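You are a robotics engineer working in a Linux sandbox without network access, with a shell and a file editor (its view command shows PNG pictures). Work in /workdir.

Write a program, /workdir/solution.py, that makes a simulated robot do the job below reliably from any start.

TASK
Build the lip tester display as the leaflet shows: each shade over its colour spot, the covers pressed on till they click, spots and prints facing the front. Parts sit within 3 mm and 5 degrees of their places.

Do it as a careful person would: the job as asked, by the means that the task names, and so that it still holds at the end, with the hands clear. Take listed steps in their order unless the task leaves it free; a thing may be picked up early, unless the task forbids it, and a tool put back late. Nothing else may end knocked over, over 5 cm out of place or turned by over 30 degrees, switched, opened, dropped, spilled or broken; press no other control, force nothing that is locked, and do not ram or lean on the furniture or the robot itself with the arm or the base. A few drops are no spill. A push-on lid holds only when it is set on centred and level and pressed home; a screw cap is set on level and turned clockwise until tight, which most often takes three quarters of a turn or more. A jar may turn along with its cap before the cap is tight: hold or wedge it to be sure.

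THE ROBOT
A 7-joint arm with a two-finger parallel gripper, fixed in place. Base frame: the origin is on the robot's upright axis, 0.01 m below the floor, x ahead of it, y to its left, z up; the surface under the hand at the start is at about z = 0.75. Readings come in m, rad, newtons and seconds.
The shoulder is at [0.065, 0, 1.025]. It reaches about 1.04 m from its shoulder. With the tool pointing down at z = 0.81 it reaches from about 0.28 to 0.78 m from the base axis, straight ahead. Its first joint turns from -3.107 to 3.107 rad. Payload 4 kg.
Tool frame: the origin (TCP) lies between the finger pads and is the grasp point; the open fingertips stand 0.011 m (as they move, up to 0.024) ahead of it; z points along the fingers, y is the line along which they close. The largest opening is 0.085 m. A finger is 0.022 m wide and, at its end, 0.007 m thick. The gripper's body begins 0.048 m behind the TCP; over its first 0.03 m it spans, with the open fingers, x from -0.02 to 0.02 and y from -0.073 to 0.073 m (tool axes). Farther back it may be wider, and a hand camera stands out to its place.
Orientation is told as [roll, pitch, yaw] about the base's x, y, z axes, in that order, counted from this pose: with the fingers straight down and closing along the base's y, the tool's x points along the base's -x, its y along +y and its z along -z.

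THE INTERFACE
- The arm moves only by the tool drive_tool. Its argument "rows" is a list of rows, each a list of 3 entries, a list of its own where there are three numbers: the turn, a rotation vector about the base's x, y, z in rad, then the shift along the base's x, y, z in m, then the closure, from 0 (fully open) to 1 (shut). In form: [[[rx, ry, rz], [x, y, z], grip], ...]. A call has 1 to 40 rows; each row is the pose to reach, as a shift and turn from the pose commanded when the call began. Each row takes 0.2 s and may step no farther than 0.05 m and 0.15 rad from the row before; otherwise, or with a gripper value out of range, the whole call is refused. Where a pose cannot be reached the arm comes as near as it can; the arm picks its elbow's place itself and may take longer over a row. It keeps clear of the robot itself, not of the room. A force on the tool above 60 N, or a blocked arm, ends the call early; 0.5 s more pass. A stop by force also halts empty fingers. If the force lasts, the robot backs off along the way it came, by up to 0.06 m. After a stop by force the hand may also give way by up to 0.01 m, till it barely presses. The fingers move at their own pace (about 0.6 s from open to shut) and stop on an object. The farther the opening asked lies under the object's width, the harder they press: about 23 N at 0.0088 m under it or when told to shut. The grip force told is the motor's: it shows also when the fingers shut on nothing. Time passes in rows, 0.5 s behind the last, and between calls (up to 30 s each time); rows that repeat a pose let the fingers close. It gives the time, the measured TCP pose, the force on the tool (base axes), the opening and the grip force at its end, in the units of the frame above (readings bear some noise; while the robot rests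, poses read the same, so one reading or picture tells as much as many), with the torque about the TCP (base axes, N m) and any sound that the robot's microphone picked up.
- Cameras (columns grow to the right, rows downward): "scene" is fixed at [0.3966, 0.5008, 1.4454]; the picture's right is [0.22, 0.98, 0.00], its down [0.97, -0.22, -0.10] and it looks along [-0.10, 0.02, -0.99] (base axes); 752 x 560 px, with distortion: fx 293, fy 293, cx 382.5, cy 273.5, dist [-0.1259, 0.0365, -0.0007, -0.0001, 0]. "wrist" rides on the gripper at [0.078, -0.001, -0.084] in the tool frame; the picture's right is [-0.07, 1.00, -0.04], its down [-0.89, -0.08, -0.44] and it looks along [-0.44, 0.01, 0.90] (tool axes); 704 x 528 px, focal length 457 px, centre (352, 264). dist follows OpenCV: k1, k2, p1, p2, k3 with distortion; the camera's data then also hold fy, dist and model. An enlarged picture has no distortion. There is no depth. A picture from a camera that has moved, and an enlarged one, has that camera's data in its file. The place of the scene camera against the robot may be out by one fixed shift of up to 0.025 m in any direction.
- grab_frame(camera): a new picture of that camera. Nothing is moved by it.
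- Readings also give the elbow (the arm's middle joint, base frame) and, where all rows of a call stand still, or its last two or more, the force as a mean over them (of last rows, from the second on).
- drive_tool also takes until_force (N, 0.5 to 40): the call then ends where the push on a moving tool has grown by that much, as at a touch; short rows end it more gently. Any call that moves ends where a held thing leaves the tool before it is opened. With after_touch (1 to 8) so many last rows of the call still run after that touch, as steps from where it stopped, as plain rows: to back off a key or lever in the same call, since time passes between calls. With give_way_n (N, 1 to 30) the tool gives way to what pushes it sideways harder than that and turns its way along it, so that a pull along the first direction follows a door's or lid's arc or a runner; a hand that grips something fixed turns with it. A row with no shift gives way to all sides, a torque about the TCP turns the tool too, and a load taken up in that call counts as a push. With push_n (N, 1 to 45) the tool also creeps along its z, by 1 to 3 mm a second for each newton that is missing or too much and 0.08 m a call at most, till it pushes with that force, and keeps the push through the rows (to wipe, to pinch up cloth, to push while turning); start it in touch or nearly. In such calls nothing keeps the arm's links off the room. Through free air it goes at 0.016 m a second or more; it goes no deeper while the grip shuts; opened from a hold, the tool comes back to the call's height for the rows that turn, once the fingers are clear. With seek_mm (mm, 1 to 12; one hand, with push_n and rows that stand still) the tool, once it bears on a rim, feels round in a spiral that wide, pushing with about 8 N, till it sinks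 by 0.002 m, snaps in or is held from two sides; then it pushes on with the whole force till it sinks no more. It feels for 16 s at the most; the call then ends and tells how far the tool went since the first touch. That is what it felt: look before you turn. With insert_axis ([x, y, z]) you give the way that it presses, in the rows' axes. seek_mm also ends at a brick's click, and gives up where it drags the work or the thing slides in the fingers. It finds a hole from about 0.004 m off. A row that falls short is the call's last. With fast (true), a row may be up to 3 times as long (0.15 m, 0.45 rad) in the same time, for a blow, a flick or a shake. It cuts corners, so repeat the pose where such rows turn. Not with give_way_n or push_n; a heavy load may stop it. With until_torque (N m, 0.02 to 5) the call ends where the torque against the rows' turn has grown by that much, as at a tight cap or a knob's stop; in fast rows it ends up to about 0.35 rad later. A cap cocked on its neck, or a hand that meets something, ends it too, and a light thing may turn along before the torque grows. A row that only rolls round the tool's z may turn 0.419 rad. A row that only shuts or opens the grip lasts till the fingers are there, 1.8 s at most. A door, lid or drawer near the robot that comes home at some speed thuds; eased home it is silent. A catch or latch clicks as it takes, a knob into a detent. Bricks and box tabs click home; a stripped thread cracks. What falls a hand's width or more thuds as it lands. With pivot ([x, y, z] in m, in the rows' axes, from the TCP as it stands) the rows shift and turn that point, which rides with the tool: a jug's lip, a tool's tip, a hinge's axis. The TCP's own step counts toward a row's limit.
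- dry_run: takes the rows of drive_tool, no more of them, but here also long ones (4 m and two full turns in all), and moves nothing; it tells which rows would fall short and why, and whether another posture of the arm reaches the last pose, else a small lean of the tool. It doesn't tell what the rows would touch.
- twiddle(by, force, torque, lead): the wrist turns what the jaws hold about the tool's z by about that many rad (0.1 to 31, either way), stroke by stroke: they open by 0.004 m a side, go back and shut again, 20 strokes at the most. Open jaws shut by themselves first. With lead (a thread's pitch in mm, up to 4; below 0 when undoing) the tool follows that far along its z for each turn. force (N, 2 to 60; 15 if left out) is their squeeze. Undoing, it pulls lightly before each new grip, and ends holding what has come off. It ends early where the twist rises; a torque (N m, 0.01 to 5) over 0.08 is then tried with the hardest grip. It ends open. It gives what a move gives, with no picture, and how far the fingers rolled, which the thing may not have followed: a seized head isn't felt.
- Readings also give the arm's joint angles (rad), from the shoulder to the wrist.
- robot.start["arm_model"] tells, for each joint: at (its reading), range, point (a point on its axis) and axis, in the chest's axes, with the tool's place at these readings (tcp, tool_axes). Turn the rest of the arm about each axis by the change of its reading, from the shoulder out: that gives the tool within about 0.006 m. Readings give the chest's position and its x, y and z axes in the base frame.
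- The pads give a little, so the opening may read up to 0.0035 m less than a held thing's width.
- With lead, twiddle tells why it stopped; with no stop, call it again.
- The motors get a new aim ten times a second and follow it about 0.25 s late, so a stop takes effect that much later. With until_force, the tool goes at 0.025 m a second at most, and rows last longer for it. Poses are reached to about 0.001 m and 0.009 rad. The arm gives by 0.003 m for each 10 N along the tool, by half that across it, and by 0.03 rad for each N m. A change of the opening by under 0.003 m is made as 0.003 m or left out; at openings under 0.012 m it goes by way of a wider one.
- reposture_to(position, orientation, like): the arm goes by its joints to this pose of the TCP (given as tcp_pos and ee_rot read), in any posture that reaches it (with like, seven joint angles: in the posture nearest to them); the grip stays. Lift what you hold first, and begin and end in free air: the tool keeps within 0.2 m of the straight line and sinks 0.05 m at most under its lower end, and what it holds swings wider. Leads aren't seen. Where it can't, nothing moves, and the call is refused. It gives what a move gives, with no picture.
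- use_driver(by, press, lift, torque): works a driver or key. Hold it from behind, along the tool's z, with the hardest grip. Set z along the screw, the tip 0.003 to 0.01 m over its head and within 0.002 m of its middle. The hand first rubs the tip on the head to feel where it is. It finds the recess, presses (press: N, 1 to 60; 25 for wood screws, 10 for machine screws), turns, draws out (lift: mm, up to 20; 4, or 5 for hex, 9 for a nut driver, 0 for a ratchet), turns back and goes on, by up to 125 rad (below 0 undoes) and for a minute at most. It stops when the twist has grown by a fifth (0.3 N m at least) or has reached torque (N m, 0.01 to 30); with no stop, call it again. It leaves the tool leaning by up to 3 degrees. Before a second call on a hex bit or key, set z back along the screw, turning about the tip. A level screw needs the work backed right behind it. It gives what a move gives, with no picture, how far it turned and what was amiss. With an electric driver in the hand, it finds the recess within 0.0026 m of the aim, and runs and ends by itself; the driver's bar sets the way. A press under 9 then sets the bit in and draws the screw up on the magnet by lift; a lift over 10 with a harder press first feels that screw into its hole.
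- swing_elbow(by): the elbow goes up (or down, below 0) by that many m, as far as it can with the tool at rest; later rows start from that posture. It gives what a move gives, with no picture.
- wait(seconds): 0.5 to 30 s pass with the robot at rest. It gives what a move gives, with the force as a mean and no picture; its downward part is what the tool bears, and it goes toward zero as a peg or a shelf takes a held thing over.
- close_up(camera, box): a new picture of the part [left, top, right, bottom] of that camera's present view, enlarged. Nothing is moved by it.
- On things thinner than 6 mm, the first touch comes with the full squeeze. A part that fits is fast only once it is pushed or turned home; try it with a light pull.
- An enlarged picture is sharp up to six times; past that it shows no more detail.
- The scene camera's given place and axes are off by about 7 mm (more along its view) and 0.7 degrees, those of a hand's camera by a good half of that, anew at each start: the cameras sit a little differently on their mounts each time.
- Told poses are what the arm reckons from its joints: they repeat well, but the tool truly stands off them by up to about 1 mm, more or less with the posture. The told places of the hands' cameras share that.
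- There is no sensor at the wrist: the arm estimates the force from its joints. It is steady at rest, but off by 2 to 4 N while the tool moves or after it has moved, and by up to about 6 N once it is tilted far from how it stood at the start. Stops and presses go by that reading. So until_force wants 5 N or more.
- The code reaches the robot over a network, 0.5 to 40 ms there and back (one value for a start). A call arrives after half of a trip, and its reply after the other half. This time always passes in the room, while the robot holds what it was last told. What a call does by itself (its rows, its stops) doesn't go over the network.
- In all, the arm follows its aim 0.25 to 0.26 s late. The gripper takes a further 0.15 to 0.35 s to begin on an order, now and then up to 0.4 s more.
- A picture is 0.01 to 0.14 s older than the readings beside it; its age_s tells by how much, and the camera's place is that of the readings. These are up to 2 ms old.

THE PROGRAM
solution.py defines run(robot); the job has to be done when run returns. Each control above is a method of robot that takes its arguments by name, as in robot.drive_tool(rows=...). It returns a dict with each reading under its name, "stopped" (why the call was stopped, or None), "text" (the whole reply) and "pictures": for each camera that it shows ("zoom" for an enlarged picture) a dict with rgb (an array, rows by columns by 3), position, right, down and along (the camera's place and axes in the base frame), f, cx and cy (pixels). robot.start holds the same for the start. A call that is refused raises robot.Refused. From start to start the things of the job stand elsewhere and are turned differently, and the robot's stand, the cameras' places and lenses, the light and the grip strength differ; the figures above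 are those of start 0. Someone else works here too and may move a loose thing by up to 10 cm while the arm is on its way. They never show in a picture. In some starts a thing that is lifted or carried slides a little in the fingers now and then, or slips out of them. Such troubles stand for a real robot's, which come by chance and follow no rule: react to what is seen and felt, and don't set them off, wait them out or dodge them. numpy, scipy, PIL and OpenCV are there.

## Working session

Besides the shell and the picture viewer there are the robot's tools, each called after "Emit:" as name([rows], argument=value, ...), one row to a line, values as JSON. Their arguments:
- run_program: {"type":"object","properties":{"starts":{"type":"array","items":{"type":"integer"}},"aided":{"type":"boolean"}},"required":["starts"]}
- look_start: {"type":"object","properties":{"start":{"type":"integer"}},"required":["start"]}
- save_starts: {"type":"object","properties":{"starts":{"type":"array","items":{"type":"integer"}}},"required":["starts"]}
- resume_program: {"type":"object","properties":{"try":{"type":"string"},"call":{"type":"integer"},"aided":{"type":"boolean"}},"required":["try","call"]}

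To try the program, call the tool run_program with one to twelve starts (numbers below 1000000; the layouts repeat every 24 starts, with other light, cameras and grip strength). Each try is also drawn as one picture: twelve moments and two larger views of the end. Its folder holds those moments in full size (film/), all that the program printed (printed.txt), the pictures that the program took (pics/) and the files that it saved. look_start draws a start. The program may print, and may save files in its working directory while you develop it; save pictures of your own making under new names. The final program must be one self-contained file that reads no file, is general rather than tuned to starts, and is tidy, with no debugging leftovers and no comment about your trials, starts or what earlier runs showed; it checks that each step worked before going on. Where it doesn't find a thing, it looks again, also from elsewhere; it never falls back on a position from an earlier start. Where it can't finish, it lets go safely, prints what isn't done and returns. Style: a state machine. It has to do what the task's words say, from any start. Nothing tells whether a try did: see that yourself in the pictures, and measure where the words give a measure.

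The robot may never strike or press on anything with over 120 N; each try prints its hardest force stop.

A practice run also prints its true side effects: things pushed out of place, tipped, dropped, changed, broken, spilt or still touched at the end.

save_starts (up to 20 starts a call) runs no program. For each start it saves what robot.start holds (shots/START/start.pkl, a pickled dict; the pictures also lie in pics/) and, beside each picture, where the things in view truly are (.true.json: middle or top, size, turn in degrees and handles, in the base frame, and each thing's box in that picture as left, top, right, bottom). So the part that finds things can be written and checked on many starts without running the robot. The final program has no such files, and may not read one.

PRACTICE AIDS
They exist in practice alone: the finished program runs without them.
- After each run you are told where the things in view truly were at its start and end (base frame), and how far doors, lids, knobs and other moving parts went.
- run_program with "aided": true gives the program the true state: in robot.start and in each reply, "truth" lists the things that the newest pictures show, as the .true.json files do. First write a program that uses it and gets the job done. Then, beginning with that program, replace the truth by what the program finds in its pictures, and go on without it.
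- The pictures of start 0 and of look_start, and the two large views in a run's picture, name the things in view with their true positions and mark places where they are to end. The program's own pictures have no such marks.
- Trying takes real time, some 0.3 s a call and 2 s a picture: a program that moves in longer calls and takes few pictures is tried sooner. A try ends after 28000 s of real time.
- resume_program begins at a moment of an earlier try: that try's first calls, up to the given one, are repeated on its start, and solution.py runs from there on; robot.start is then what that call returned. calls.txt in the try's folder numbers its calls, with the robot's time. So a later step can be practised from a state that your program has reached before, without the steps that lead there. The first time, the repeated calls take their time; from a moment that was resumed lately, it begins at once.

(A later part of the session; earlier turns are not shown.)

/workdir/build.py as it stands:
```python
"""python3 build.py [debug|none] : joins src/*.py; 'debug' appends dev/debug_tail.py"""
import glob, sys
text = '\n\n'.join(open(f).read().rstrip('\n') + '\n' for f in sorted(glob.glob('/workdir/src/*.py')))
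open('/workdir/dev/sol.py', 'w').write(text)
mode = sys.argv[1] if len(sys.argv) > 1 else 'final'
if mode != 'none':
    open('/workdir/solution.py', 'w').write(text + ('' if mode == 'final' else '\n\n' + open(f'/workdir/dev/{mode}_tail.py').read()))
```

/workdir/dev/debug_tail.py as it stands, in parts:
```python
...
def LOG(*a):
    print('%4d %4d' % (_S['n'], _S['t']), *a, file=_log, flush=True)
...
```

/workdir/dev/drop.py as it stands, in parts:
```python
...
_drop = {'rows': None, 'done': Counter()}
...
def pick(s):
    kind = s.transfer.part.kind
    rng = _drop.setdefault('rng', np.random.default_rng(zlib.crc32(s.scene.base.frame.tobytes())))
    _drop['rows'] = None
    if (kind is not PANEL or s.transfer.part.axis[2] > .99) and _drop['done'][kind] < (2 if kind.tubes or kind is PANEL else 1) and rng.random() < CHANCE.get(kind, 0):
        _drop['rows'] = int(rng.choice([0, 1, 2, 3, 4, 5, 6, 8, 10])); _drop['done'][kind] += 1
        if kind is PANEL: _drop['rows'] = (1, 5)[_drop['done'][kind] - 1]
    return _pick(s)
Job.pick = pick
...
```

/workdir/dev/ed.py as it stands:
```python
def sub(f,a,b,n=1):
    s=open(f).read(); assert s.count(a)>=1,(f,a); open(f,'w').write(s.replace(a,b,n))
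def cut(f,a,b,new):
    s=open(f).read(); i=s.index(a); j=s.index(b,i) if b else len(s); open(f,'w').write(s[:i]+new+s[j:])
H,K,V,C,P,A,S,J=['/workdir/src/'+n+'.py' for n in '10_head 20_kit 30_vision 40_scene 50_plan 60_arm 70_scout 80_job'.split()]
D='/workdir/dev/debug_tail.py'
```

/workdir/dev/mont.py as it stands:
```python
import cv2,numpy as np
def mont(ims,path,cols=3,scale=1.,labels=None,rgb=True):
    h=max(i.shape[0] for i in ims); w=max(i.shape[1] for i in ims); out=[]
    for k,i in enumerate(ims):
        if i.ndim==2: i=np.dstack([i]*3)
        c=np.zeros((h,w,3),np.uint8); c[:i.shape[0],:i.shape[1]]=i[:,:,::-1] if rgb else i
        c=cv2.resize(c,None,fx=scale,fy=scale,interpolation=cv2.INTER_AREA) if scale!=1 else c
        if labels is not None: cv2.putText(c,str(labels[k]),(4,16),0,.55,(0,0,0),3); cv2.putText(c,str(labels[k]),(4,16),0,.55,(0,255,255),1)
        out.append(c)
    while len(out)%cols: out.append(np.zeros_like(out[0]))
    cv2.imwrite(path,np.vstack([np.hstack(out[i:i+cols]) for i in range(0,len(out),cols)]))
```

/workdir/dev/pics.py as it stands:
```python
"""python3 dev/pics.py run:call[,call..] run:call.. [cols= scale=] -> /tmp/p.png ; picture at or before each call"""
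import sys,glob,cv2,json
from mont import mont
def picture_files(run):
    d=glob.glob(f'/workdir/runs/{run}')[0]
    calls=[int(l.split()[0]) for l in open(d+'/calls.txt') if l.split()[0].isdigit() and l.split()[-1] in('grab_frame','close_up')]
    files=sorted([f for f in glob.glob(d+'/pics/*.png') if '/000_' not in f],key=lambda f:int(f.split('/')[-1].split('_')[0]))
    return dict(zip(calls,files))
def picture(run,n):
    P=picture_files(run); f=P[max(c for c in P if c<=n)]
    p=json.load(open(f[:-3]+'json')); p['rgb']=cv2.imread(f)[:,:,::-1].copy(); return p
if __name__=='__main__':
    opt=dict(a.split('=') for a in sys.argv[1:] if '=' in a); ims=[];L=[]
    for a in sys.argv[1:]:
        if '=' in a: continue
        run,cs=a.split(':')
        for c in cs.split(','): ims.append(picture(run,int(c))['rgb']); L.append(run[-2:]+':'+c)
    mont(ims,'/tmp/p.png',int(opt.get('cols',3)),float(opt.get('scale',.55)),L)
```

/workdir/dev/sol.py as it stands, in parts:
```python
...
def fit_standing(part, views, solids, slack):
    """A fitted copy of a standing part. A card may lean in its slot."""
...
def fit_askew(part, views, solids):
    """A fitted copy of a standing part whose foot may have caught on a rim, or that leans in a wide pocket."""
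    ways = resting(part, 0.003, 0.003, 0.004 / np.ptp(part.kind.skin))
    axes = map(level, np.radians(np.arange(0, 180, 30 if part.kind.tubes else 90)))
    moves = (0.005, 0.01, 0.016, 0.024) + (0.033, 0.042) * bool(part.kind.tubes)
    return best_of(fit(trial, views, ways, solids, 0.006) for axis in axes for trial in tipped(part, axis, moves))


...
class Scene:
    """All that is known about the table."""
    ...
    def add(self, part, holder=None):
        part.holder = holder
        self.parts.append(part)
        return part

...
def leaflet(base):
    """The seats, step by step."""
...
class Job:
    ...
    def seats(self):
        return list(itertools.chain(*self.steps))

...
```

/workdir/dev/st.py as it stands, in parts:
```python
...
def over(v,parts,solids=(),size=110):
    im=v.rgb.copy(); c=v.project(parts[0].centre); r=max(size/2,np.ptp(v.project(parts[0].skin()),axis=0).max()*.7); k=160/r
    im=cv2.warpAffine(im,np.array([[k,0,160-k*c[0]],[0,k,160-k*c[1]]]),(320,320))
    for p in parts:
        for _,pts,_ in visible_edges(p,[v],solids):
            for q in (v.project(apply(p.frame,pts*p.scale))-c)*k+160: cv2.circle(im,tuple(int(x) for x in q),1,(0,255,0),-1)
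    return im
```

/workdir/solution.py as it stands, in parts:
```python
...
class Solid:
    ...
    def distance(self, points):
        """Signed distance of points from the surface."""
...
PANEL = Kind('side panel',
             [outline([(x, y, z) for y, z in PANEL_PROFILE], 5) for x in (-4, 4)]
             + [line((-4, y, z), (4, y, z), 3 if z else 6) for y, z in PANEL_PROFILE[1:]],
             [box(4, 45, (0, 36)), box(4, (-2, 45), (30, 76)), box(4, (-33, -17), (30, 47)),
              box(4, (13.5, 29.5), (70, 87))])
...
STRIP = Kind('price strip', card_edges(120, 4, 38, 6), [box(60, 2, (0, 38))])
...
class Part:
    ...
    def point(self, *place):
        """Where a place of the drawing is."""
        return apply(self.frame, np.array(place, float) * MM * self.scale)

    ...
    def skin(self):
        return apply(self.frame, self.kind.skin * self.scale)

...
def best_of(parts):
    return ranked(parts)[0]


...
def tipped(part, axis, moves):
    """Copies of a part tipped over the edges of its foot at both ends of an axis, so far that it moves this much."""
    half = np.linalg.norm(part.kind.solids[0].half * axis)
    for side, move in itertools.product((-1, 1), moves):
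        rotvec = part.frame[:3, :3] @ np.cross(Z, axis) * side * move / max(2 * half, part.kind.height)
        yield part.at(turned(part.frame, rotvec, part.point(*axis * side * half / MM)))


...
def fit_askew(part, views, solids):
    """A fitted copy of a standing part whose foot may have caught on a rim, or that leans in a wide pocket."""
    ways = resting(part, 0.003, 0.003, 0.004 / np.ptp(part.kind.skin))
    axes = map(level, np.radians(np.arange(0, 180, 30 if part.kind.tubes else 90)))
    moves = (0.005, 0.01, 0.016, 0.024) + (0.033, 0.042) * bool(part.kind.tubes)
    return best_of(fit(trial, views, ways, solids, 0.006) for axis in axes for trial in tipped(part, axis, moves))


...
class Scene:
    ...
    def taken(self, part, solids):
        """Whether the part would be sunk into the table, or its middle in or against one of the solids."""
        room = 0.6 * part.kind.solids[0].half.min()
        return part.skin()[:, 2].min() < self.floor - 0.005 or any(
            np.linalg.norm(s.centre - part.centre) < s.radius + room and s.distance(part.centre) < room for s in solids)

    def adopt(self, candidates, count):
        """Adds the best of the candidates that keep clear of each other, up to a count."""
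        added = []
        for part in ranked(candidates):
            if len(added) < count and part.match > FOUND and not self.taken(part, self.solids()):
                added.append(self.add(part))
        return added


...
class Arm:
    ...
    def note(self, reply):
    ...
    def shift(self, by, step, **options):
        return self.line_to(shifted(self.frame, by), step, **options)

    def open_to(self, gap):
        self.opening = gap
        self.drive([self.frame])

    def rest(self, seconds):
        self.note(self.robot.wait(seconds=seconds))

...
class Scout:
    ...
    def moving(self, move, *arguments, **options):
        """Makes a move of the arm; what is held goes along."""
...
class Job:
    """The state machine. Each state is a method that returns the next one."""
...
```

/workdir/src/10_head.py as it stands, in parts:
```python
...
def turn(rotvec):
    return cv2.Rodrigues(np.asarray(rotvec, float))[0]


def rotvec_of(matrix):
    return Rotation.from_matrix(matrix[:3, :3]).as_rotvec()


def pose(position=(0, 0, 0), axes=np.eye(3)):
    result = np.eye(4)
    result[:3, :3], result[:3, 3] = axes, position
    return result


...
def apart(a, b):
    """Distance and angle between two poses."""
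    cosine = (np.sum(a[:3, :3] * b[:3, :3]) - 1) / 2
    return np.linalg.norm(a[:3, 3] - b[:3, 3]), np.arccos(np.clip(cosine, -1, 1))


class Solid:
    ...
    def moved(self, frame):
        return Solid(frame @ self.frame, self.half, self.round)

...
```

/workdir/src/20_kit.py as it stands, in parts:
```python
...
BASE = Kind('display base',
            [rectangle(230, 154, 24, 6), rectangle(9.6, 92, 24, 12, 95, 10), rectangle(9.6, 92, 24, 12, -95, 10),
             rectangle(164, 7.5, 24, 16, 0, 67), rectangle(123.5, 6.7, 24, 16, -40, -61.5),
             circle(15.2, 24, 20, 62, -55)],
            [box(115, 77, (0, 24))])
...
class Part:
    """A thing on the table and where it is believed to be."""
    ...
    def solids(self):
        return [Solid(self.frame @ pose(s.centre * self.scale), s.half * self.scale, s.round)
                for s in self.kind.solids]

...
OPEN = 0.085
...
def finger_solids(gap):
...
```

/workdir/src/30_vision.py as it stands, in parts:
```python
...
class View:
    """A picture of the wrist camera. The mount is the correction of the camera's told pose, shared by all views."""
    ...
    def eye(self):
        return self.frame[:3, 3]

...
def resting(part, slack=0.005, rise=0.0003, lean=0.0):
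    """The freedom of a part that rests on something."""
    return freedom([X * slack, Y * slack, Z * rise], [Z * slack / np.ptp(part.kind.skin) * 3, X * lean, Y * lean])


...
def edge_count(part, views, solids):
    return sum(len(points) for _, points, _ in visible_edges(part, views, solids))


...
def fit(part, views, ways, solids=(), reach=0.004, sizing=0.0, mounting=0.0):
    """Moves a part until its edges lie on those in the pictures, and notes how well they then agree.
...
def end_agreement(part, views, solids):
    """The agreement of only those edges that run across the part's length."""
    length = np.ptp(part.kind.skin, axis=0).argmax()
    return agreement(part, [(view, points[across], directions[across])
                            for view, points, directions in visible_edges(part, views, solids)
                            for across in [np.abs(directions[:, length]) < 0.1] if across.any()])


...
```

View /tmp/p.png

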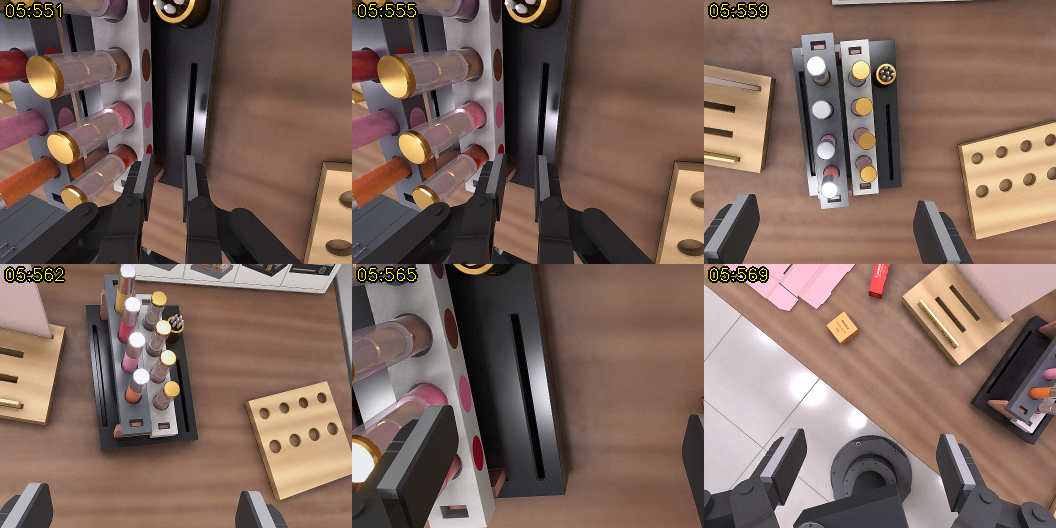

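```bash
cd /workdir/dev && export OMP_NUM_THREADS=1 && cat > raw.py <<'E'
"""a scene for a run without saved states, from the base's true pose"""
from st import *
from pics import picture_files,picture
def raw(run,centre,yaw,scale):
    P=picture_files(run); mount=np.eye(4); V={}
    cam=pose([.078,-.001,-.084],turn(rotvec_of(np.array([[-.07,1,-.04],[-.89,-.08,-.44],[-.44,.01,.9]]).T)))
    def view(c):
        v=View(picture(run,c),mount); v.blockers=[s.moved(v.told@inverse(cam)) for s in finger_solids(OPEN)]; v.call=c; return v
    base=Part(BASE,pose(np.array(centre)-Z*.012*scale,turn(Z*np.radians(yaw))),scale); W=[view(c) for c in P if 36<c<60]
    for reach in (.012,.004,.002): fit(base,W,resting(base,.01,.01),reach=reach,sizing=.03,mounting=1)
    return base,view,P
E
cat > /tmp/t.py <<'E'
from raw import *
from mont import mont
base,view,P=raw('046_start205',[.52,.384,.753],39,.99); print(base.match,base.scale,[c for c in P if 535<c<556])
sc=Scene(base); seats=list(itertools.chain(*leaflet(base)))
for s in seats[:-2]: sc.add(s.filled)
p=seats[-2].filled; so=sc.solids(); V=[view(c) for c in (545,547)]
a=fit_standing(p,V,so,.004); b=fit_askew(p,V,so)
for q in (a,b): print(q.match,end_agreement(q,V,so),edge_count(q,V,so),apart(q.frame,p.frame))
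mont([over(v,[q],so) for q in (a,b) for v in V],'/tmp/p.png',4,.9,list('abcd'))
E
PYTHONPATH=$PYTHONPATH:. python3 /tmp/t.py
```

```text
0.9034575057484938 1.020281828451198 [537, 539, 541, 543, 545, 547, 549, 551, 552]
0.42028181377004403 0.22518440087636313 118 (np.float64(0.0034721220990330055), np.float64(0.06472503519550903))
0.6785945118434967 0.2465406358242035 120 (np.float64(0.005408729345295167), np.float64(0.33608466924351116))
```

View /tmp/p.png

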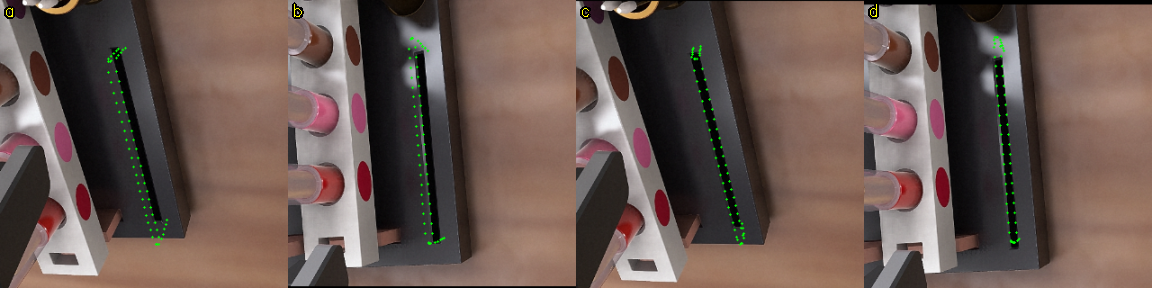

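```bash
cd /workdir/dev && export OMP_NUM_THREADS=1 && cat > /tmp/e.py <<'E'
from ed import *
sub(C,"""    return best_of(fit(trial, views, ways, solids, 0.006) for axis in axes for trial in tipped(part, axis, moves))
""","""    part = best_of(fit(trial, views, ways, solids, 0.006) for axis in axes for trial in tipped(part, axis, moves))
    if part.kind is STRIP:
        part.match = min(part.match, end_agreement(part, views, solids) + 0.2)
    return part
""")
cut(C,"""        room = 0.6 * part.kind.solids[0].half.min()""","    def adopt(","""        room = 0.6 * part.kind.solids[0].half.min()
        middle = part.point(0, 0, 32) if part.kind is STRIP and part.upright else part.centre
        return part.skin()[:, 2].min() < self.floor - 0.005 or any(
            np.linalg.norm(s.centre - middle) < s.radius + room and s.distance(middle) < room for s in solids)

""")
sub(C,"or its middle in or against one of the solids.","or the middle of what shows of it into a solid.")
s=open('drop.py').read()
s=s.replace("        if kind is PANEL: _drop['rows'] = (1, 5)[_drop['done'][kind] - 1]\n","").replace("(2 if kind.tubes or kind is PANEL else 1)","1").replace("rng.choice([0, 1, 2, 3, 4, 5, 6, 8, 10])","rng.choice(CHANCE.get('rows', [0, 1, 2, 3, 4, 5, 6, 8, 10]))")
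s+='''
_rise = Job.rise
def rise(s):
    if s.scout.held and s.hover is not None and _drop['rows'] == -1:
        _drop['rows'] = None; arm = s.arm; k = int(_drop['rng'].integers(2, 7)); c = 1 - (arm.gap + 0.006) / OPEN
        def go():
            arm.note(arm.robot.drive_tool(rows=[[[0, 0, 0], [0, 0, 0.009 * min(i + 1, k)], 1.0 if i < k else float(c)] for i in range(k + 4)])); arm.rest(1)
            arm.opening = OPEN * (1 - c); arm.shift(Z * (0.06 - 0.009 * k), 0.009); arm.open_to(0); arm.dropped = arm.gap < 0.002
            LOG('NOTE DROP rise', k * 9, 'gap %.1f' % (arm.gap * 1e3))
        hover, s.hover = s.hover, None
        s.scout.moving(go); s.hover = hover
    return _rise(s)
Job.rise = rise
'''
open('drop.py','w').write(s)
E
PYTHONPATH=$PYTHONPATH:. python3 /tmp/e.py && cd .. && python3 build.py debug && grep -n "def taken" -A 7 solution.py
```

```text
1022:    def taken(self, part, solids):
1023-        """Whether the part would be sunk into the table, or the middle of what shows of it into a solid."""
1024-        room = 0.6 * part.kind.solids[0].half.min()
1025-        middle = part.point(0, 0, 32) if part.kind is STRIP and part.upright else part.centre
1026-        return part.skin()[:, 2].min() < self.floor - 0.005 or any(
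1027-            np.linalg.norm(s.centre - middle) < s.radius + room and s.distance(middle) < room for s in solids)
1028-
1029-    def adopt(self, candidates, count):
```

Emit:
run_program(starts=[200,204,205,207,208,209,210], aided=true)

```text
start 200: the program ran to its end; ended at 1192 s after 679 calls; force stops 0; side effects: none; picture: runs/047_start200/film.png
truly, at the start (base frame, m): display base middle [0.423, 0.406, 0.753], turned -54.0 degrees; stepped side panel middle [0.354, 0.673, 0.793], turned -139.0 degrees; stepped side panel middle [0.322, 0.645, 0.793], turned -139.0 degrees; lipstick bar middle [0.263, 0.33, 0.749], turned 130.0 degrees; gloss bar middle [0.146, 0.573, 0.749], turned 103.0 degrees; header card middle [0.384, 0.699, 0.853], turned 131.0 degrees; price strip middle [0.292, 0.619, 0.766], turned -49.0 degrees; matt lipstick middle [0.368, 0.142, 0.776], turned -160.0 degrees; matt lipstick middle [0.47, 0.575, 0.776], turned 103.0 degrees; matt lipstick middle [0.4, 0.207, 0.776], turned 9.0 degrees; matt lipstick middle [0.513, 0.527, 0.776], turned 56.0 degrees; sealed lip gloss middle [0.669, 0.193, 0.789], turned -29.0 degrees; sealed lip gloss middle [0.639, 0.228, 0.789], turned 92.0 degrees; sealed lip gloss middle [0.61, 0.262, 0.789], turned 147.0 degrees; sealed lip gloss middle [0.58, 0.296, 0.789], turned -120.0 degrees; wand cup middle [0.569, 0.505, 0.774], turned -26.0 degrees
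truly, at the end (base frame, m): display base middle [0.423, 0.406, 0.753], turned -54.0 degrees; stepped side panel middle [0.493, 0.33, 0.796], turned -54.0 degrees; stepped side panel middle [0.371, 0.496, 0.796], turned -54.0 degrees; lipstick bar middle [0.411, 0.398, 0.797], turned -54.0 degrees; gloss bar middle [0.451, 0.427, 0.84], turned -54.0 degrees; header card middle [0.481, 0.449, 0.856], turned -54.0 degrees; price strip middle [0.344, 0.401, 0.769], turned -54.0 degrees; matt lipstick middle [0.373, 0.45, 0.829], turned -137.0 degrees; matt lipstick middle [0.398, 0.416, 0.829], turned 124.0 degrees; matt lipstick middle [0.423, 0.38, 0.829], turned 37.0 degrees; matt lipstick middle [0.449, 0.347, 0.829], turned 93.0 degrees; sealed lip gloss middle [0.413, 0.478, 0.88], turned 8.0 degrees; sealed lip gloss middle [0.439, 0.445, 0.88], turned 159.0 degrees; sealed lip gloss middle [0.464, 0.409, 0.88], turned -166.0 degrees; sealed lip gloss middle [0.49, 0.375, 0.88], turned -67.0 degrees; wand cup middle [0.415, 0.317, 0.782], turned -39.0 degrees
align: the cover has slid in the fingers
The display is built.

start 204: the program ran to its end; ended at 993 s after 582 calls; force stops 0; side effects: none; picture: runs/047_start204/film.png
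truly, at the start (base frame, m): display base middle [0.377, 0.404, 0.742], turned 73.0 degrees; stepped side panel middle [0.31, 0.725, 0.781], turned -124.0 degrees; stepped side panel middle [0.288, 0.691, 0.781], turned 56.0 degrees; lipstick bar middle [0.148, 0.547, 0.739], turned -43.0 degrees; gloss bar middle [0.21, 0.589, 0.739], turned -52.0 degrees; header card middle [0.331, 0.757, 0.839], turned 146.0 degrees; price strip middle [0.266, 0.659, 0.755], turned -34.0 degrees; matt lipstick middle [0.465, 0.142, 0.765], turned 93.0 degrees; matt lipstick middle [0.518, 0.604, 0.765], turned 92.0 degrees; matt lipstick middle [0.419, 0.188, 0.765], turned -101.0 degrees; matt lipstick middle [0.596, 0.125, 0.765], turned -19.0 degrees; sealed lip gloss middle [0.67, 0.271, 0.778], turned 70.0 degrees; sealed lip gloss middle [0.624, 0.345, 0.778], turned 84.0 degrees; sealed lip gloss middle [0.694, 0.235, 0.778], turned -167.0 degrees; sealed lip gloss middle [0.647, 0.308, 0.778], turned 162.0 degrees; wand cup middle [0.533, 0.107, 0.763], turned 159.0 degrees
truly, at the end (base frame, m): display base middle [0.377, 0.404, 0.742], turned 73.0 degrees; stepped side panel middle [0.338, 0.313, 0.784], turned 73.0 degrees; stepped side panel middle [0.396, 0.502, 0.784], turned 73.0 degrees; lipstick bar middle [0.392, 0.401, 0.785], turned 72.0 degrees; gloss bar middle [0.346, 0.414, 0.827], turned 73.0 degrees; header card middle [0.311, 0.425, 0.842], turned 73.0 degrees; price strip middle [0.425, 0.347, 0.758], turned 73.0 degrees; matt lipstick middle [0.373, 0.342, 0.816], turned -152.0 degrees; matt lipstick middle [0.385, 0.381, 0.816], turned 166.0 degrees; matt lipstick middle [0.398, 0.421, 0.816], turned -176.0 degrees; matt lipstick middle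 [0.411, 0.461, 0.816], turned 39.0 degrees; sealed lip gloss middle [0.328, 0.355, 0.865], turned 98.0 degrees; sealed lip gloss middle [0.339, 0.395, 0.865], turned 113.0 degrees; sealed lip gloss middle [0.352, 0.435, 0.865], turned -107.0 degrees; sealed lip gloss middle [0.364, 0.473, 0.865], turned -169.0 degrees; wand cup middle [0.451, 0.45, 0.771], turned 135.0 degrees
The display is built.

start 205: the program ran to its end; ended at 828 s after 484 calls; force stops 0; side effects: none; picture: runs/047_start205/film.png
truly, at the start (base frame, m): display base middle [0.52, 0.384, 0.753], turned 39.0 degrees; stepped side panel middle [0.447, 0.603, 0.791], turned -154.0 degrees; stepped side panel middle [0.411, 0.586, 0.791], turned -154.0 degrees; lipstick bar middle [0.223, 0.401, 0.75], turned -51.0 degrees; gloss bar middle [0.286, 0.498, 0.75], turned -62.0 degrees; header card middle [0.481, 0.62, 0.848], turned 116.0 degrees; price strip middle [0.377, 0.569, 0.765], turned -64.0 degrees; matt lipstick middle [0.657, 0.316, 0.775], turned -118.0 degrees; matt lipstick middle [0.501, -0.018, 0.775], turned 165.0 degrees; matt lipstick middle [0.713, 0.205, 0.775], turned 46.0 degrees; matt lipstick middle [0.479, 0.195, 0.775], turned -10.0 degrees; sealed lip gloss middle [0.589, 0.166, 0.787], turned 25.0 degrees; sealed lip gloss middle [0.621, 0.137, 0.787], turned 114.0 degrees; sealed lip gloss middle [0.684, 0.079, 0.787], turned -180.0 degrees; sealed lip gloss middle [0.652, 0.108, 0.787], turned 8.0 degrees; wand cup middle [0.381, 0.234, 0.773], turned -45.0 degrees
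truly, at the end (base frame, m): display base middle [0.52, 0.384, 0.753], turned 39.0 degrees; stepped side panel middle [0.438, 0.332, 0.794], turned 39.0 degrees; stepped side panel middle [0.59, 0.453, 0.794], turned 39.0 degrees; lipstick bar middle [0.53, 0.374, 0.795], turned 39.0 degrees; gloss bar middle [0.5, 0.411, 0.835], turned 39.0 degrees; header card middle [0.478, 0.437, 0.851], turned 39.0 degrees; price strip middle [0.527, 0.31, 0.768], turned 39.0 degrees; matt lipstick middle [0.482, 0.336, 0.825], turned -46.0 degrees; matt lipstick middle [0.514, 0.362, 0.825], turned -95.0 degrees; matt lipstick middle [0.546, 0.387, 0.825], turned 128.0 degrees; matt lipstick middle [0.578, 0.413, 0.825], turned -72.0 degrees; sealed lip gloss middle [0.453, 0.373, 0.873], turned 43.0 degrees; sealed lip gloss middle [0.484, 0.398, 0.873], turned 138.0 degrees; sealed lip gloss middle [0.516, 0.424, 0.873], turned -142.0 degrees; sealed lip gloss middle [0.548, 0.449, 0.873], turned 46.0 degrees; wand cup middle [0.605, 0.38, 0.781], turned -129.0 degrees
The display is built.

start 207: the program ran to its end; ended at 990 s after 581 calls; force stops 0; side effects: none; picture: runs/047_start207/film.png
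truly, at the start (base frame, m): display base middle [0.503, 0.274, 0.758], turned 93.0 degrees; stepped side panel middle [0.391, 0.533, 0.795], turned -169.0 degrees; stepped side panel middle [0.352, 0.525, 0.795], turned 11.0 degrees; lipstick bar middle [0.213, 0.325, 0.755], turned -50.0 degrees; gloss bar middle [0.25, 0.398, 0.755], turned -53.0 degrees; header card middle [0.428, 0.54, 0.852], turned 101.0 degrees; price strip middle [0.315, 0.519, 0.77], turned -79.0 degrees; matt lipstick middle [0.733, 0.031, 0.78], turned -17.0 degrees; matt lipstick middle [0.687, 0.205, 0.78], turned 43.0 degrees; matt lipstick middle [0.484, -0.105, 0.78], turned 38.0 degrees; matt lipstick middle [0.409, -0.029, 0.78], turned 116.0 degrees; sealed lip gloss middle [0.662, 0.1, 0.792], turned -115.0 degrees; sealed lip gloss middle [0.693, 0.02, 0.792], turned 25.0 degrees; sealed lip gloss middle [0.678, 0.06, 0.792], turned 45.0 degrees; sealed lip gloss middle [0.647, 0.14, 0.792], turned 166.0 degrees; wand cup middle [0.392, 0.117, 0.778], turned -5.0 degrees
truly, at the end (base frame, m): display base middle [0.503, 0.274, 0.758], turned 93.0 degrees; stepped side panel middle [0.498, 0.177, 0.798], turned 93.0 degrees; stepped side panel middle [0.488, 0.37, 0.798], turned 93.0 degrees; lipstick bar middle [0.518, 0.275, 0.8], turned 93.0 degrees; gloss bar middle [0.471, 0.273, 0.84], turned 93.0 degrees; header card middle [0.435, 0.27, 0.856], turned 93.0 degrees; price strip middle [0.567, 0.237, 0.773], turned 93.0 degrees; matt lipstick middle [0.522, 0.215, 0.83], turned -1.0 degrees; matt lipstick middle [0.52, 0.255, 0.83], turned 46.0 degrees; matt lipstick middle [0.518, 0.296, 0.83], turned 28.0 degrees; matt lipstick middle [0.516, 0.337, 0.83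], turned 138.0 degrees; sealed lip gloss middle [0.475, 0.212, 0.878], turned -82.0 degrees; sealed lip gloss middle [0.472, 0.252, 0.878], turned 74.0 degrees; sealed lip gloss middle [0.47, 0.293, 0.878], turned 111.0 degrees; sealed lip gloss middle [0.468, 0.334, 0.878], turned -159.0 degrees; wand cup middle [0.555, 0.339, 0.786], turned -25.0 degrees
carry: the cover slipped out of the fingers
The display is built.

start 208: the program ran to its end; ended at 925 s after 538 calls; force stops 0; side effects: none; picture: runs/047_start208/film.png
truly, at the start (base frame, m): display base middle [0.247, 0.454, 0.759], turned 36.0 degrees; stepped side panel middle [0.182, 0.746, 0.794], turned -138.0 degrees; stepped side panel middle [0.155, 0.722, 0.794], turned -138.0 degrees; lipstick bar middle [-0.022, 0.489, 0.757], turned -45.0 degrees; gloss bar middle [0.029, 0.651, 0.757], turned -37.0 degrees; header card middle [0.208, 0.769, 0.847], turned 132.0 degrees; price strip middle [0.129, 0.699, 0.771], turned -48.0 degrees; matt lipstick middle [0.59, 0.338, 0.78], turned 46.0 degrees; matt lipstick middle [0.613, 0.409, 0.78], turned -85.0 degrees; matt lipstick middle [0.407, 0.579, 0.78], turned -19.0 degrees; matt lipstick middle [0.296, 0.235, 0.78], turned -119.0 degrees; sealed lip gloss middle [0.515, 0.291, 0.791], turned -22.0 degrees; sealed lip gloss middle [0.445, 0.387, 0.791], turned 73.0 degrees; sealed lip gloss middle [0.492, 0.323, 0.791], turned 160.0 degrees; sealed lip gloss middle [0.469, 0.355, 0.791], turned -48.0 degrees; wand cup middle [0.22, 0.236, 0.778], turned -46.0 degrees
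truly, at the end (base frame, m): display base middle [0.247, 0.454, 0.759], turned 36.0 degrees; stepped side panel middle [0.17, 0.41, 0.797], turned 36.0 degrees; stepped side panel middle [0.314, 0.515, 0.797], turned 36.0 degrees; lipstick bar middle [0.255, 0.445, 0.798], turned 36.0 degrees; gloss bar middle [0.23, 0.479, 0.835], turned 36.0 degrees; header card middle [0.21, 0.504, 0.85], turned 36.0 degrees; price strip middle [0.251, 0.385, 0.774], turned 36.0 degrees; matt lipstick middle [0.21, 0.412, 0.826], turned 113.0 degrees; matt lipstick middle [0.241, 0.434, 0.826], turned -93.0 degrees; matt lipstick middle [0.271, 0.456, 0.826], turned 17.0 degrees; matt lipstick middle [0.301, 0.478, 0.826], turned -54.0 degrees; sealed lip gloss middle [0.184, 0.446, 0.87], turned 19.0 degrees; sealed lip gloss middle [0.215, 0.468, 0.87], turned 95.0 degrees; sealed lip gloss middle [0.245, 0.49, 0.87], turned -127.0 degrees; sealed lip gloss middle [0.276, 0.512, 0.87], turned -57.0 degrees; wand cup middle [0.325, 0.447, 0.785], turned -157.0 degrees
The display is built.

start 209: the program ran to its end; ended at 904 s after 530 calls; force stops 0; side effects: none; picture: runs/047_start209/film.png
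truly, at the start (base frame, m): display base middle [0.294, 0.554, 0.746], turned -129.0 degrees; stepped side panel middle [0.148, 0.727, 0.781], turned -154.0 degrees; stepped side panel middle [0.115, 0.711, 0.781], turned 26.0 degrees; lipstick bar middle [0.078, 0.462, 0.743], turned 130.0 degrees; gloss bar middle [0.033, 0.606, 0.743], turned -40.0 degrees; header card middle [0.179, 0.743, 0.833], turned 116.0 degrees; price strip middle [0.083, 0.696, 0.757], turned -64.0 degrees; matt lipstick middle [0.215, 0.412, 0.766], turned -161.0 degrees; matt lipstick middle [0.305, 0.354, 0.766], turned -76.0 degrees; matt lipstick middle [0.565, 0.468, 0.766], turned -19.0 degrees; matt lipstick middle [0.306, 0.299, 0.766], turned 45.0 degrees; sealed lip gloss middle [0.577, 0.343, 0.778], turned -10.0 degrees; sealed lip gloss middle [0.526, 0.404, 0.778], turned -45.0 degrees; sealed lip gloss middle [0.501, 0.434, 0.778], turned 177.0 degrees; sealed lip gloss middle [0.552, 0.373, 0.778], turned -162.0 degrees; wand cup middle [0.386, 0.218, 0.764], turned -17.0 degrees
truly, at the end (base frame, m): display base middle [0.294, 0.554, 0.746], turned -129.0 degrees; stepped side panel middle [0.358, 0.618, 0.784], turned -129.0 degrees; stepped side panel middle [0.245, 0.479, 0.784], turned -129.0 degrees; lipstick bar middle [0.283, 0.563, 0.784], turned -129.0 degrees; gloss bar middle [0.317, 0.535, 0.822], turned -129.0 degrees; header card middle [0.344, 0.513, 0.836], turned -129.0 degrees; price strip middle [0.274, 0.619, 0.76], turned -129.0 degrees; matt lipstick middle [0.319, 0.608, 0.812], turned -101.0 degrees; matt lipstick middle [0.295, 0.578, 0.812], turned -143.0 degrees; matt lipstick middle [0.271, 0.549, 0.812], turned -72.0 degrees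; matt lipstick middle [0.247, 0.52, 0.812], turned 173.0 degrees; sealed lip gloss middle [0.353, 0.579, 0.857], turned 66.0 degrees; sealed lip gloss middle [0.33, 0.55, 0.857], turned 21.0 degrees; sealed lip gloss middle [0.305, 0.52, 0.857], turned -164.0 degrees; sealed lip gloss middle [0.282, 0.491, 0.857], turned -140.0 degrees; wand cup middle [0.217, 0.542, 0.772], turned 95.0 degrees
The display is built.

start 210: the program ran to its end; ended at 989 s after 583 calls; force stops 0; side effects: none; picture: runs/047_start210/film.png
truly, at the start (base frame, m): display base middle [0.462, 0.315, 0.762], turned -73.0 degrees; stepped side panel middle [0.384, 0.571, 0.798], turned -166.0 degrees; stepped side panel middle [0.347, 0.562, 0.798], turned 14.0 degrees; lipstick bar middle [0.116, 0.459, 0.759], turned 126.0 degrees; gloss bar middle [0.241, 0.442, 0.759], turned -53.0 degrees; header card middle [0.42, 0.58, 0.853], turned 104.0 degrees; price strip middle [0.311, 0.553, 0.773], turned -76.0 degrees; matt lipstick middle [0.36, 0.195, 0.783], turned 43.0 degrees; matt lipstick middle [0.226, 0.334, 0.783], turned 46.0 degrees; matt lipstick middle [0.624, 0.33, 0.783], turned -54.0 degrees; matt lipstick middle [0.618, 0.418, 0.783], turned -172.0 degrees; sealed lip gloss middle [0.641, 0.187, 0.795], turned -126.0 degrees; sealed lip gloss middle [0.658, 0.149, 0.795], turned -149.0 degrees; sealed lip gloss middle [0.674, 0.11, 0.795], turned 80.0 degrees; sealed lip gloss middle [0.69, 0.072, 0.795], turned -155.0 degrees; wand cup middle [0.392, 0.148, 0.781], turned -135.0 degrees
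truly, at the end (base frame, m): display base middle [0.462, 0.316, 0.762], turned -73.0 degrees; stepped side panel middle [0.499, 0.229, 0.801], turned -73.0 degrees; stepped side panel middle [0.445, 0.409, 0.801], turned -73.0 degrees; lipstick bar middle [0.45, 0.313, 0.802], turned -73.0 degrees; gloss bar middle [0.493, 0.326, 0.842], turned -73.0 degrees; header card middle [0.526, 0.334, 0.856], turned -73.0 degrees; price strip middle [0.393, 0.336, 0.776], turned -73.0 degrees; matt lipstick middle [0.433, 0.37, 0.831], turned 74.0 degrees; matt lipstick middle [0.444, 0.332, 0.831], turned -15.0 degrees; matt lipstick middle [0.456, 0.294, 0.831], turned -39.0 degrees; matt lipstick middle [0.467, 0.256, 0.831], turned -154.0 degrees; sealed lip gloss middle [0.476, 0.383, 0.878], turned -63.0 degrees; sealed lip gloss middle [0.488, 0.345, 0.878], turned -70.0 degrees; sealed lip gloss middle [0.499, 0.307, 0.878], turned 158.0 degrees; sealed lip gloss middle [0.51, 0.269, 0.878], turned -93.0 degrees; wand cup middle [0.428, 0.241, 0.789], turned 167.0 degrees
check: the header card does not sit in its place
The display is built.
```

```bash
cd /workdir && ls && ls runs | tail -12 && wc -l src/* && cat dev/mkdrop.sh && cat build.py
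```

```text
build.py
dev
pics
resume.py
runs
shots
solution.py
src
start0
046_start202
046_start203
046_start204
046_start205
046_start206
047_start200
047_start204
047_start205
047_start207
047_start208
047_start209
047_start210
   160 src/10_head.py
   186 src/20_kit.py
   273 src/30_vision.py
   410 src/40_scene.py
   391 src/50_plan.py
    65 src/60_arm.py
   365 src/70_scout.py
   535 src/80_job.py
  2385 total
#!/bin/sh
cd /workdir && python3 build.py debug && echo "CHANCE = {$1}" >> solution.py && cat dev/drop.py >> solution.py && python3 -c "import ast;ast.parse(open('/workdir/solution.py').read())"
"""python3 build.py [debug|none] : joins src/*.py; 'debug' appends dev/debug_tail.py"""
import glob, sys
text = '\n\n'.join(open(f).read().rstrip('\n') + '\n' for f in sorted(glob.glob('/workdir/src/*.py')))
open('/workdir/dev/sol.py', 'w').write(text)
mode = sys.argv[1] if len(sys.argv) > 1 else 'final'
if mode != 'none':
    open('/workdir/solution.py', 'w').write(text + ('' if mode == 'final' else '\n\n' + open(f'/workdir/dev/{mode}_tail.py').read()))
```

```bash
cd /workdir && ls dev && cat dev/sum.py && cd dev && export OMP_NUM_THREADS=1 && python3 sum.py ../runs/047* | head -120
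```

```text
__pycache__
a.py
at.py
big.pkl
cases.py
col.py
data.py
debug_tail.py
drop.py
drops.py
e1.py
e2.py
e3.py
e9.py
ed.py
exp0.py
lib0.py
lost.py
lyc.py
mkdrop.sh
mont.py
mt18.npy
pics.py
raw.py
sol.py
st.py
stats.py
sum.py
sw.py
t1.py
t10.py
t11.py
t12.py
t13.py
t14.py
t15.py
t16.py
t17.py
t18.py
t19.py
t2.py
t20.py
t21.py
t22.py
t23.py
t3.py
t30.py
t31.py
t32.py
t33.py
t34.py
t35.py
t36.py
t37.py
t38.py
t39.py
t4.py
t40.py
t41.py
t42.py
t5.py
t6.py
t7.py
t8.py
t9.py
vis0.py
x1_tail.py
"""python3 dev/sum.py runs/017* : one short token per transfer, full lines for anything odd"""
import sys,re
import numpy as np
def vec(s): return np.array(re.search(r'\[([^\]]*)\]',s).group(1).replace(',',' ').split(),float)
for d in sys.argv[1:]:
    out=[d.split('/')[-1]]; 
    for l in open(d+'/log.txt'):
        l=l.rstrip(); b=l[10:].strip(); n=l[:4].strip()
        if b.startswith('calib'): out.append(b[:22]+b[b.index(' clutter'):])
        elif b.startswith('CHOOSE'):
            nm=b[7:re.search(r' \(| None',b).start()]; c=float(re.search(r'cost (\S+)',b).group(1)); t=re.search(r'tilt (\S+)',b).group(1)
            out.append('|'+{'side panel':'P','lipstick bar':'W','gloss bar':'B','lipstick':'L','lip gloss':'G','cover':'C','wand cup':'U','price strip':'S','header card':'H'}[nm]+(f'{c}/{t}' if c>1.2 else ''))
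        elif b.startswith('refit') and b.split()[1] in('approach','pick','align','check'):
            m=float(re.search(r' (\d\.\d\d) d',b).group(1)); dd=np.linalg.norm(vec(b))
            if m<.68 or dd>3: out.append(f'{b.split()[1][:2]}@{n}:{m}/{dd:.0f}')
        elif b.startswith('in hand') and 'err' in b[:24]:
            e=vec(b); t=int(re.search(r'tilt (\d+)',b).group(1))
            if np.abs(e).max()>2.5 or t>2: out.append(f'slid@{n}{e.tolist()}t{t}')
        elif b.startswith('down') or b.startswith('seek'):
            z=vec(b)[2]
            if z>2.8 or z<-2 or b[0]=='s': out.append(f'{b[:4]}{z:.0f}')
        elif b.startswith('shades'):
            x,y=map(float,b.split()[1:])
            if y<1.6*x: out.append(b)
        elif b.startswith('TROUBLE') or b.startswith('NOTE'): out.append('{@'+n+' '+re.sub(r'\s+',' ',b.split(' ',1)[1].split(' -> ')[0])[:110]+'}')
        elif b.startswith('!!') and 'snap' not in b and 'sank' not in b and 'swing_elbow' not in b: out.append(f'!!@{n} {b[3:110]}')
        elif b.startswith('real'): out.append(l[:10]+b)
        elif 'Error' in l: out.append(l)
    print(' '.join(out))
047_start200 calib 0.87 scale 1.079 clutter BBBooo |P slid@167[-0.6, -0.1, 7.2]t3 seek22 down7 |P |W |B |L |L |L |L |G pi@300:0.66/0 |G |G |G |C al@366:0.56/1 |C1.4/64 ap@386:0.54/0 down3 |C4.5/64 ap@420:0.65/4 al@430:0.64/2 {@431 align the cover has slid in the fingers} {@451 forget cover [473.5 239.1 766.9] 0.22} |C1.9/64 al@489:0.62/4 {@508 regrip False False} {@513 drag cover [-16. -18.6 -0.1]} {@525 regrip False False} {@530 drag cover [-22.1 -10.4 1.6]} {@548 regrip True [ 1. -0.1 0. 120.9 577.2 750.3]} |C |C al@585:0.69/3 |U down4 {@633 slide panel rack 4 from home [39.1 5.2]} |S slid@644[-0.8, 0.4, 0.7]t11 |H1.9/24 al@661:0.63/3 {@678 VERDICT ['lipstick[-1.7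 2.5 -0. ] y0 t0', 'price strip[ 0.7 -0.5 -0.2] y0 t3']}  678 1191 real 1308 cpu 174 MB 894
047_start204 calib 0.89 scale 1.038 clutter BBBoo |P |P1.6/32 slid@176[0.1, 1.1, 4.7]t0 down6 |W |B |L |L |L |L |G |G pi@300:0.66/1 |G |G |C |C |C |C1.4/75 al@398:0.58/1 |U {@430 follow panel rack [6.4 0.3]} {@430 slide panel rack 18 from home [73.6 0.3]} {@440 follow panel rack [5.4 0.1]} {@440 slide panel rack 10 from home [148.3 0.4]} |S slid@451[-0.3, 1.4, -0.7]t11 |H {@479 again} {@488 again} {@497 again} {@514 follow panel rack [8.7 0.1]} {@514 slide panel rack 15 from home [119.6 0.5]} {@524 follow panel rack [4.4 0.1]} {@524 slide panel rack 12 from home [105.3 0.6]} {@534 follow panel rack [8.1 0.2]} {@534 slide panel rack 11 from home [97.3 0.4]} {@544 slide panel rack 10 from home [74.9 0.2]} {@554 follow panel rack [3.2 0.2]} {@554 slide panel rack 7 from home [61.8 0.4]} {@564 follow panel rack [8.2 0.1]} {@564 slide panel rack 6 from home [43.7 0.3]} {@574 follow panel rack [8.9 0. ]} {@574 slide panel rack 4 from home [15.3 0.3]} {@581 VERDICT ['lipstick[1.9 1.3 0.7] y0 t0', 'lipstick[ 2.1 -0.3 0.7] y0 t0']}  581  992 real 1034 cpu 114 MB 992
047_start205 calib 0.93 scale 1.020 clutter BBo |P |P |W |B |L |L |L |L |G |G pi@304:0.65/1 |G |G |C |C ch@376:0.86/3 |C |C1.3/75 al@402:0.66/1 ch@409:0.63/1 |U {@438 follow panel rack [6.7 0.4]} {@438 slide panel rack 4 from home [33.6 3.1]} |S slid@449[-0.3, -0.3, 0.2]t11 |H {@483 VERDICT ['lipstick[ 1.6 1.9 -0. ] y0 t0', 'lipstick[ 1.9 2. -0. ] y0 t0', 'lipstick[ 2. 1.4 -0. ] y0 t0', 'lip}  483  827 real 925 cpu 102 MB 987
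047_start207 calib 0.91 scale 1.016 clutter BBBo |P |P slid@183[0.1, 1.9, 6.9]t1 down8 |W |B |L |L |L |L down3 |G |G |G |G |C |C |C al@415:0.64/1 {@432 regrip True [ 0.9 -0.3 0. 192.1 454.4 756. ]} |C |C !!@474 drive_tool stopped in row 10: the held thing left the tool; the commanded pose is now the measured one thud {@474 forget cover [263.2 436.2 897.2] 0.87} {@474 carry the cover slipped out of the fingers} |C |U |S slid@537[0.4, -0.5, 0.6]t11 |H {@566 again} {@580 VERDICT ['price strip[ 0.4 0.6 -0.3] y0 t3']}  580  990 real 1119 cpu 137 MB 908
047_start208 calib 0.93 scale 0.936 clutter BBooo |P |P |W |B |L |L |L |L |G |G |G |G |C |C1.4/64 ap@377:0.67/0 |C1.8/75 al@415:0.65/1 |C2.9/75 |U {@484 follow panel rack [4.8 0.3]} {@484 slide panel rack 4 from home [35.2 0.3]} |S slid@495[0.5, -0.3, 0.3]t11 |H ap@503:0.94/4 {@523 again} {@536 follow tester tray [4.6 0. ]} {@537 VERDICT ['lipstick bar[1.2 2.1 0.5] y0 t0', 'lipstick[1.7 1.9 0.8] y0 t0', 'lipstick[2.2 1.4 0.8] y0 t0', 'lip}  537  924 real 1028 cpu 110 MB 973
047_start209 calib 0.94 scale 0.942 clutter BBoo |P |P |W |B |L |L |L |L |G pi@284:0.65/0 |G |G pi@316:0.7/4 |G |C |C |C |C1.4/64 |U {@475 follow panel rack [3.9 0.4]} {@475 slide panel rack 4 from home [39.7 0.4]} |S slid@486[0.4, -0.3, 0.6]t11 |H1.5/10 {@515 again} ch@522:0.92/4 {@529 VERDICT all within 2.2 mm}  529  903 real 994 cpu 103 MB 981
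047_start210 calib 0.91 scale 0.988 clutter Bo |P |P ap@168:0.85/4 pi@174:0.92/4 seek13 |W |B |L |L |L |L |G |G |G |G |C |C |C |C |U |S slid@485[-0.5, 0.1, 0.5]t11 |H slid@502[1.1, -3.2, 0.6]t0 seek15 down9 {@516 again} {@525 again} {@535 check the header card does not sit in its place} |H al@565:0.65/1 {@582 VERDICT ['lipstick bar[-0.6 2.5 -0.5] y0 t0', 'lipstick[-0.9 2.9 -0.6] y0 t0', 'lipstick[-0.8 2.3 -0.6] y0 t0'}  582  989 real 1155 cpu 110 MB 984
```

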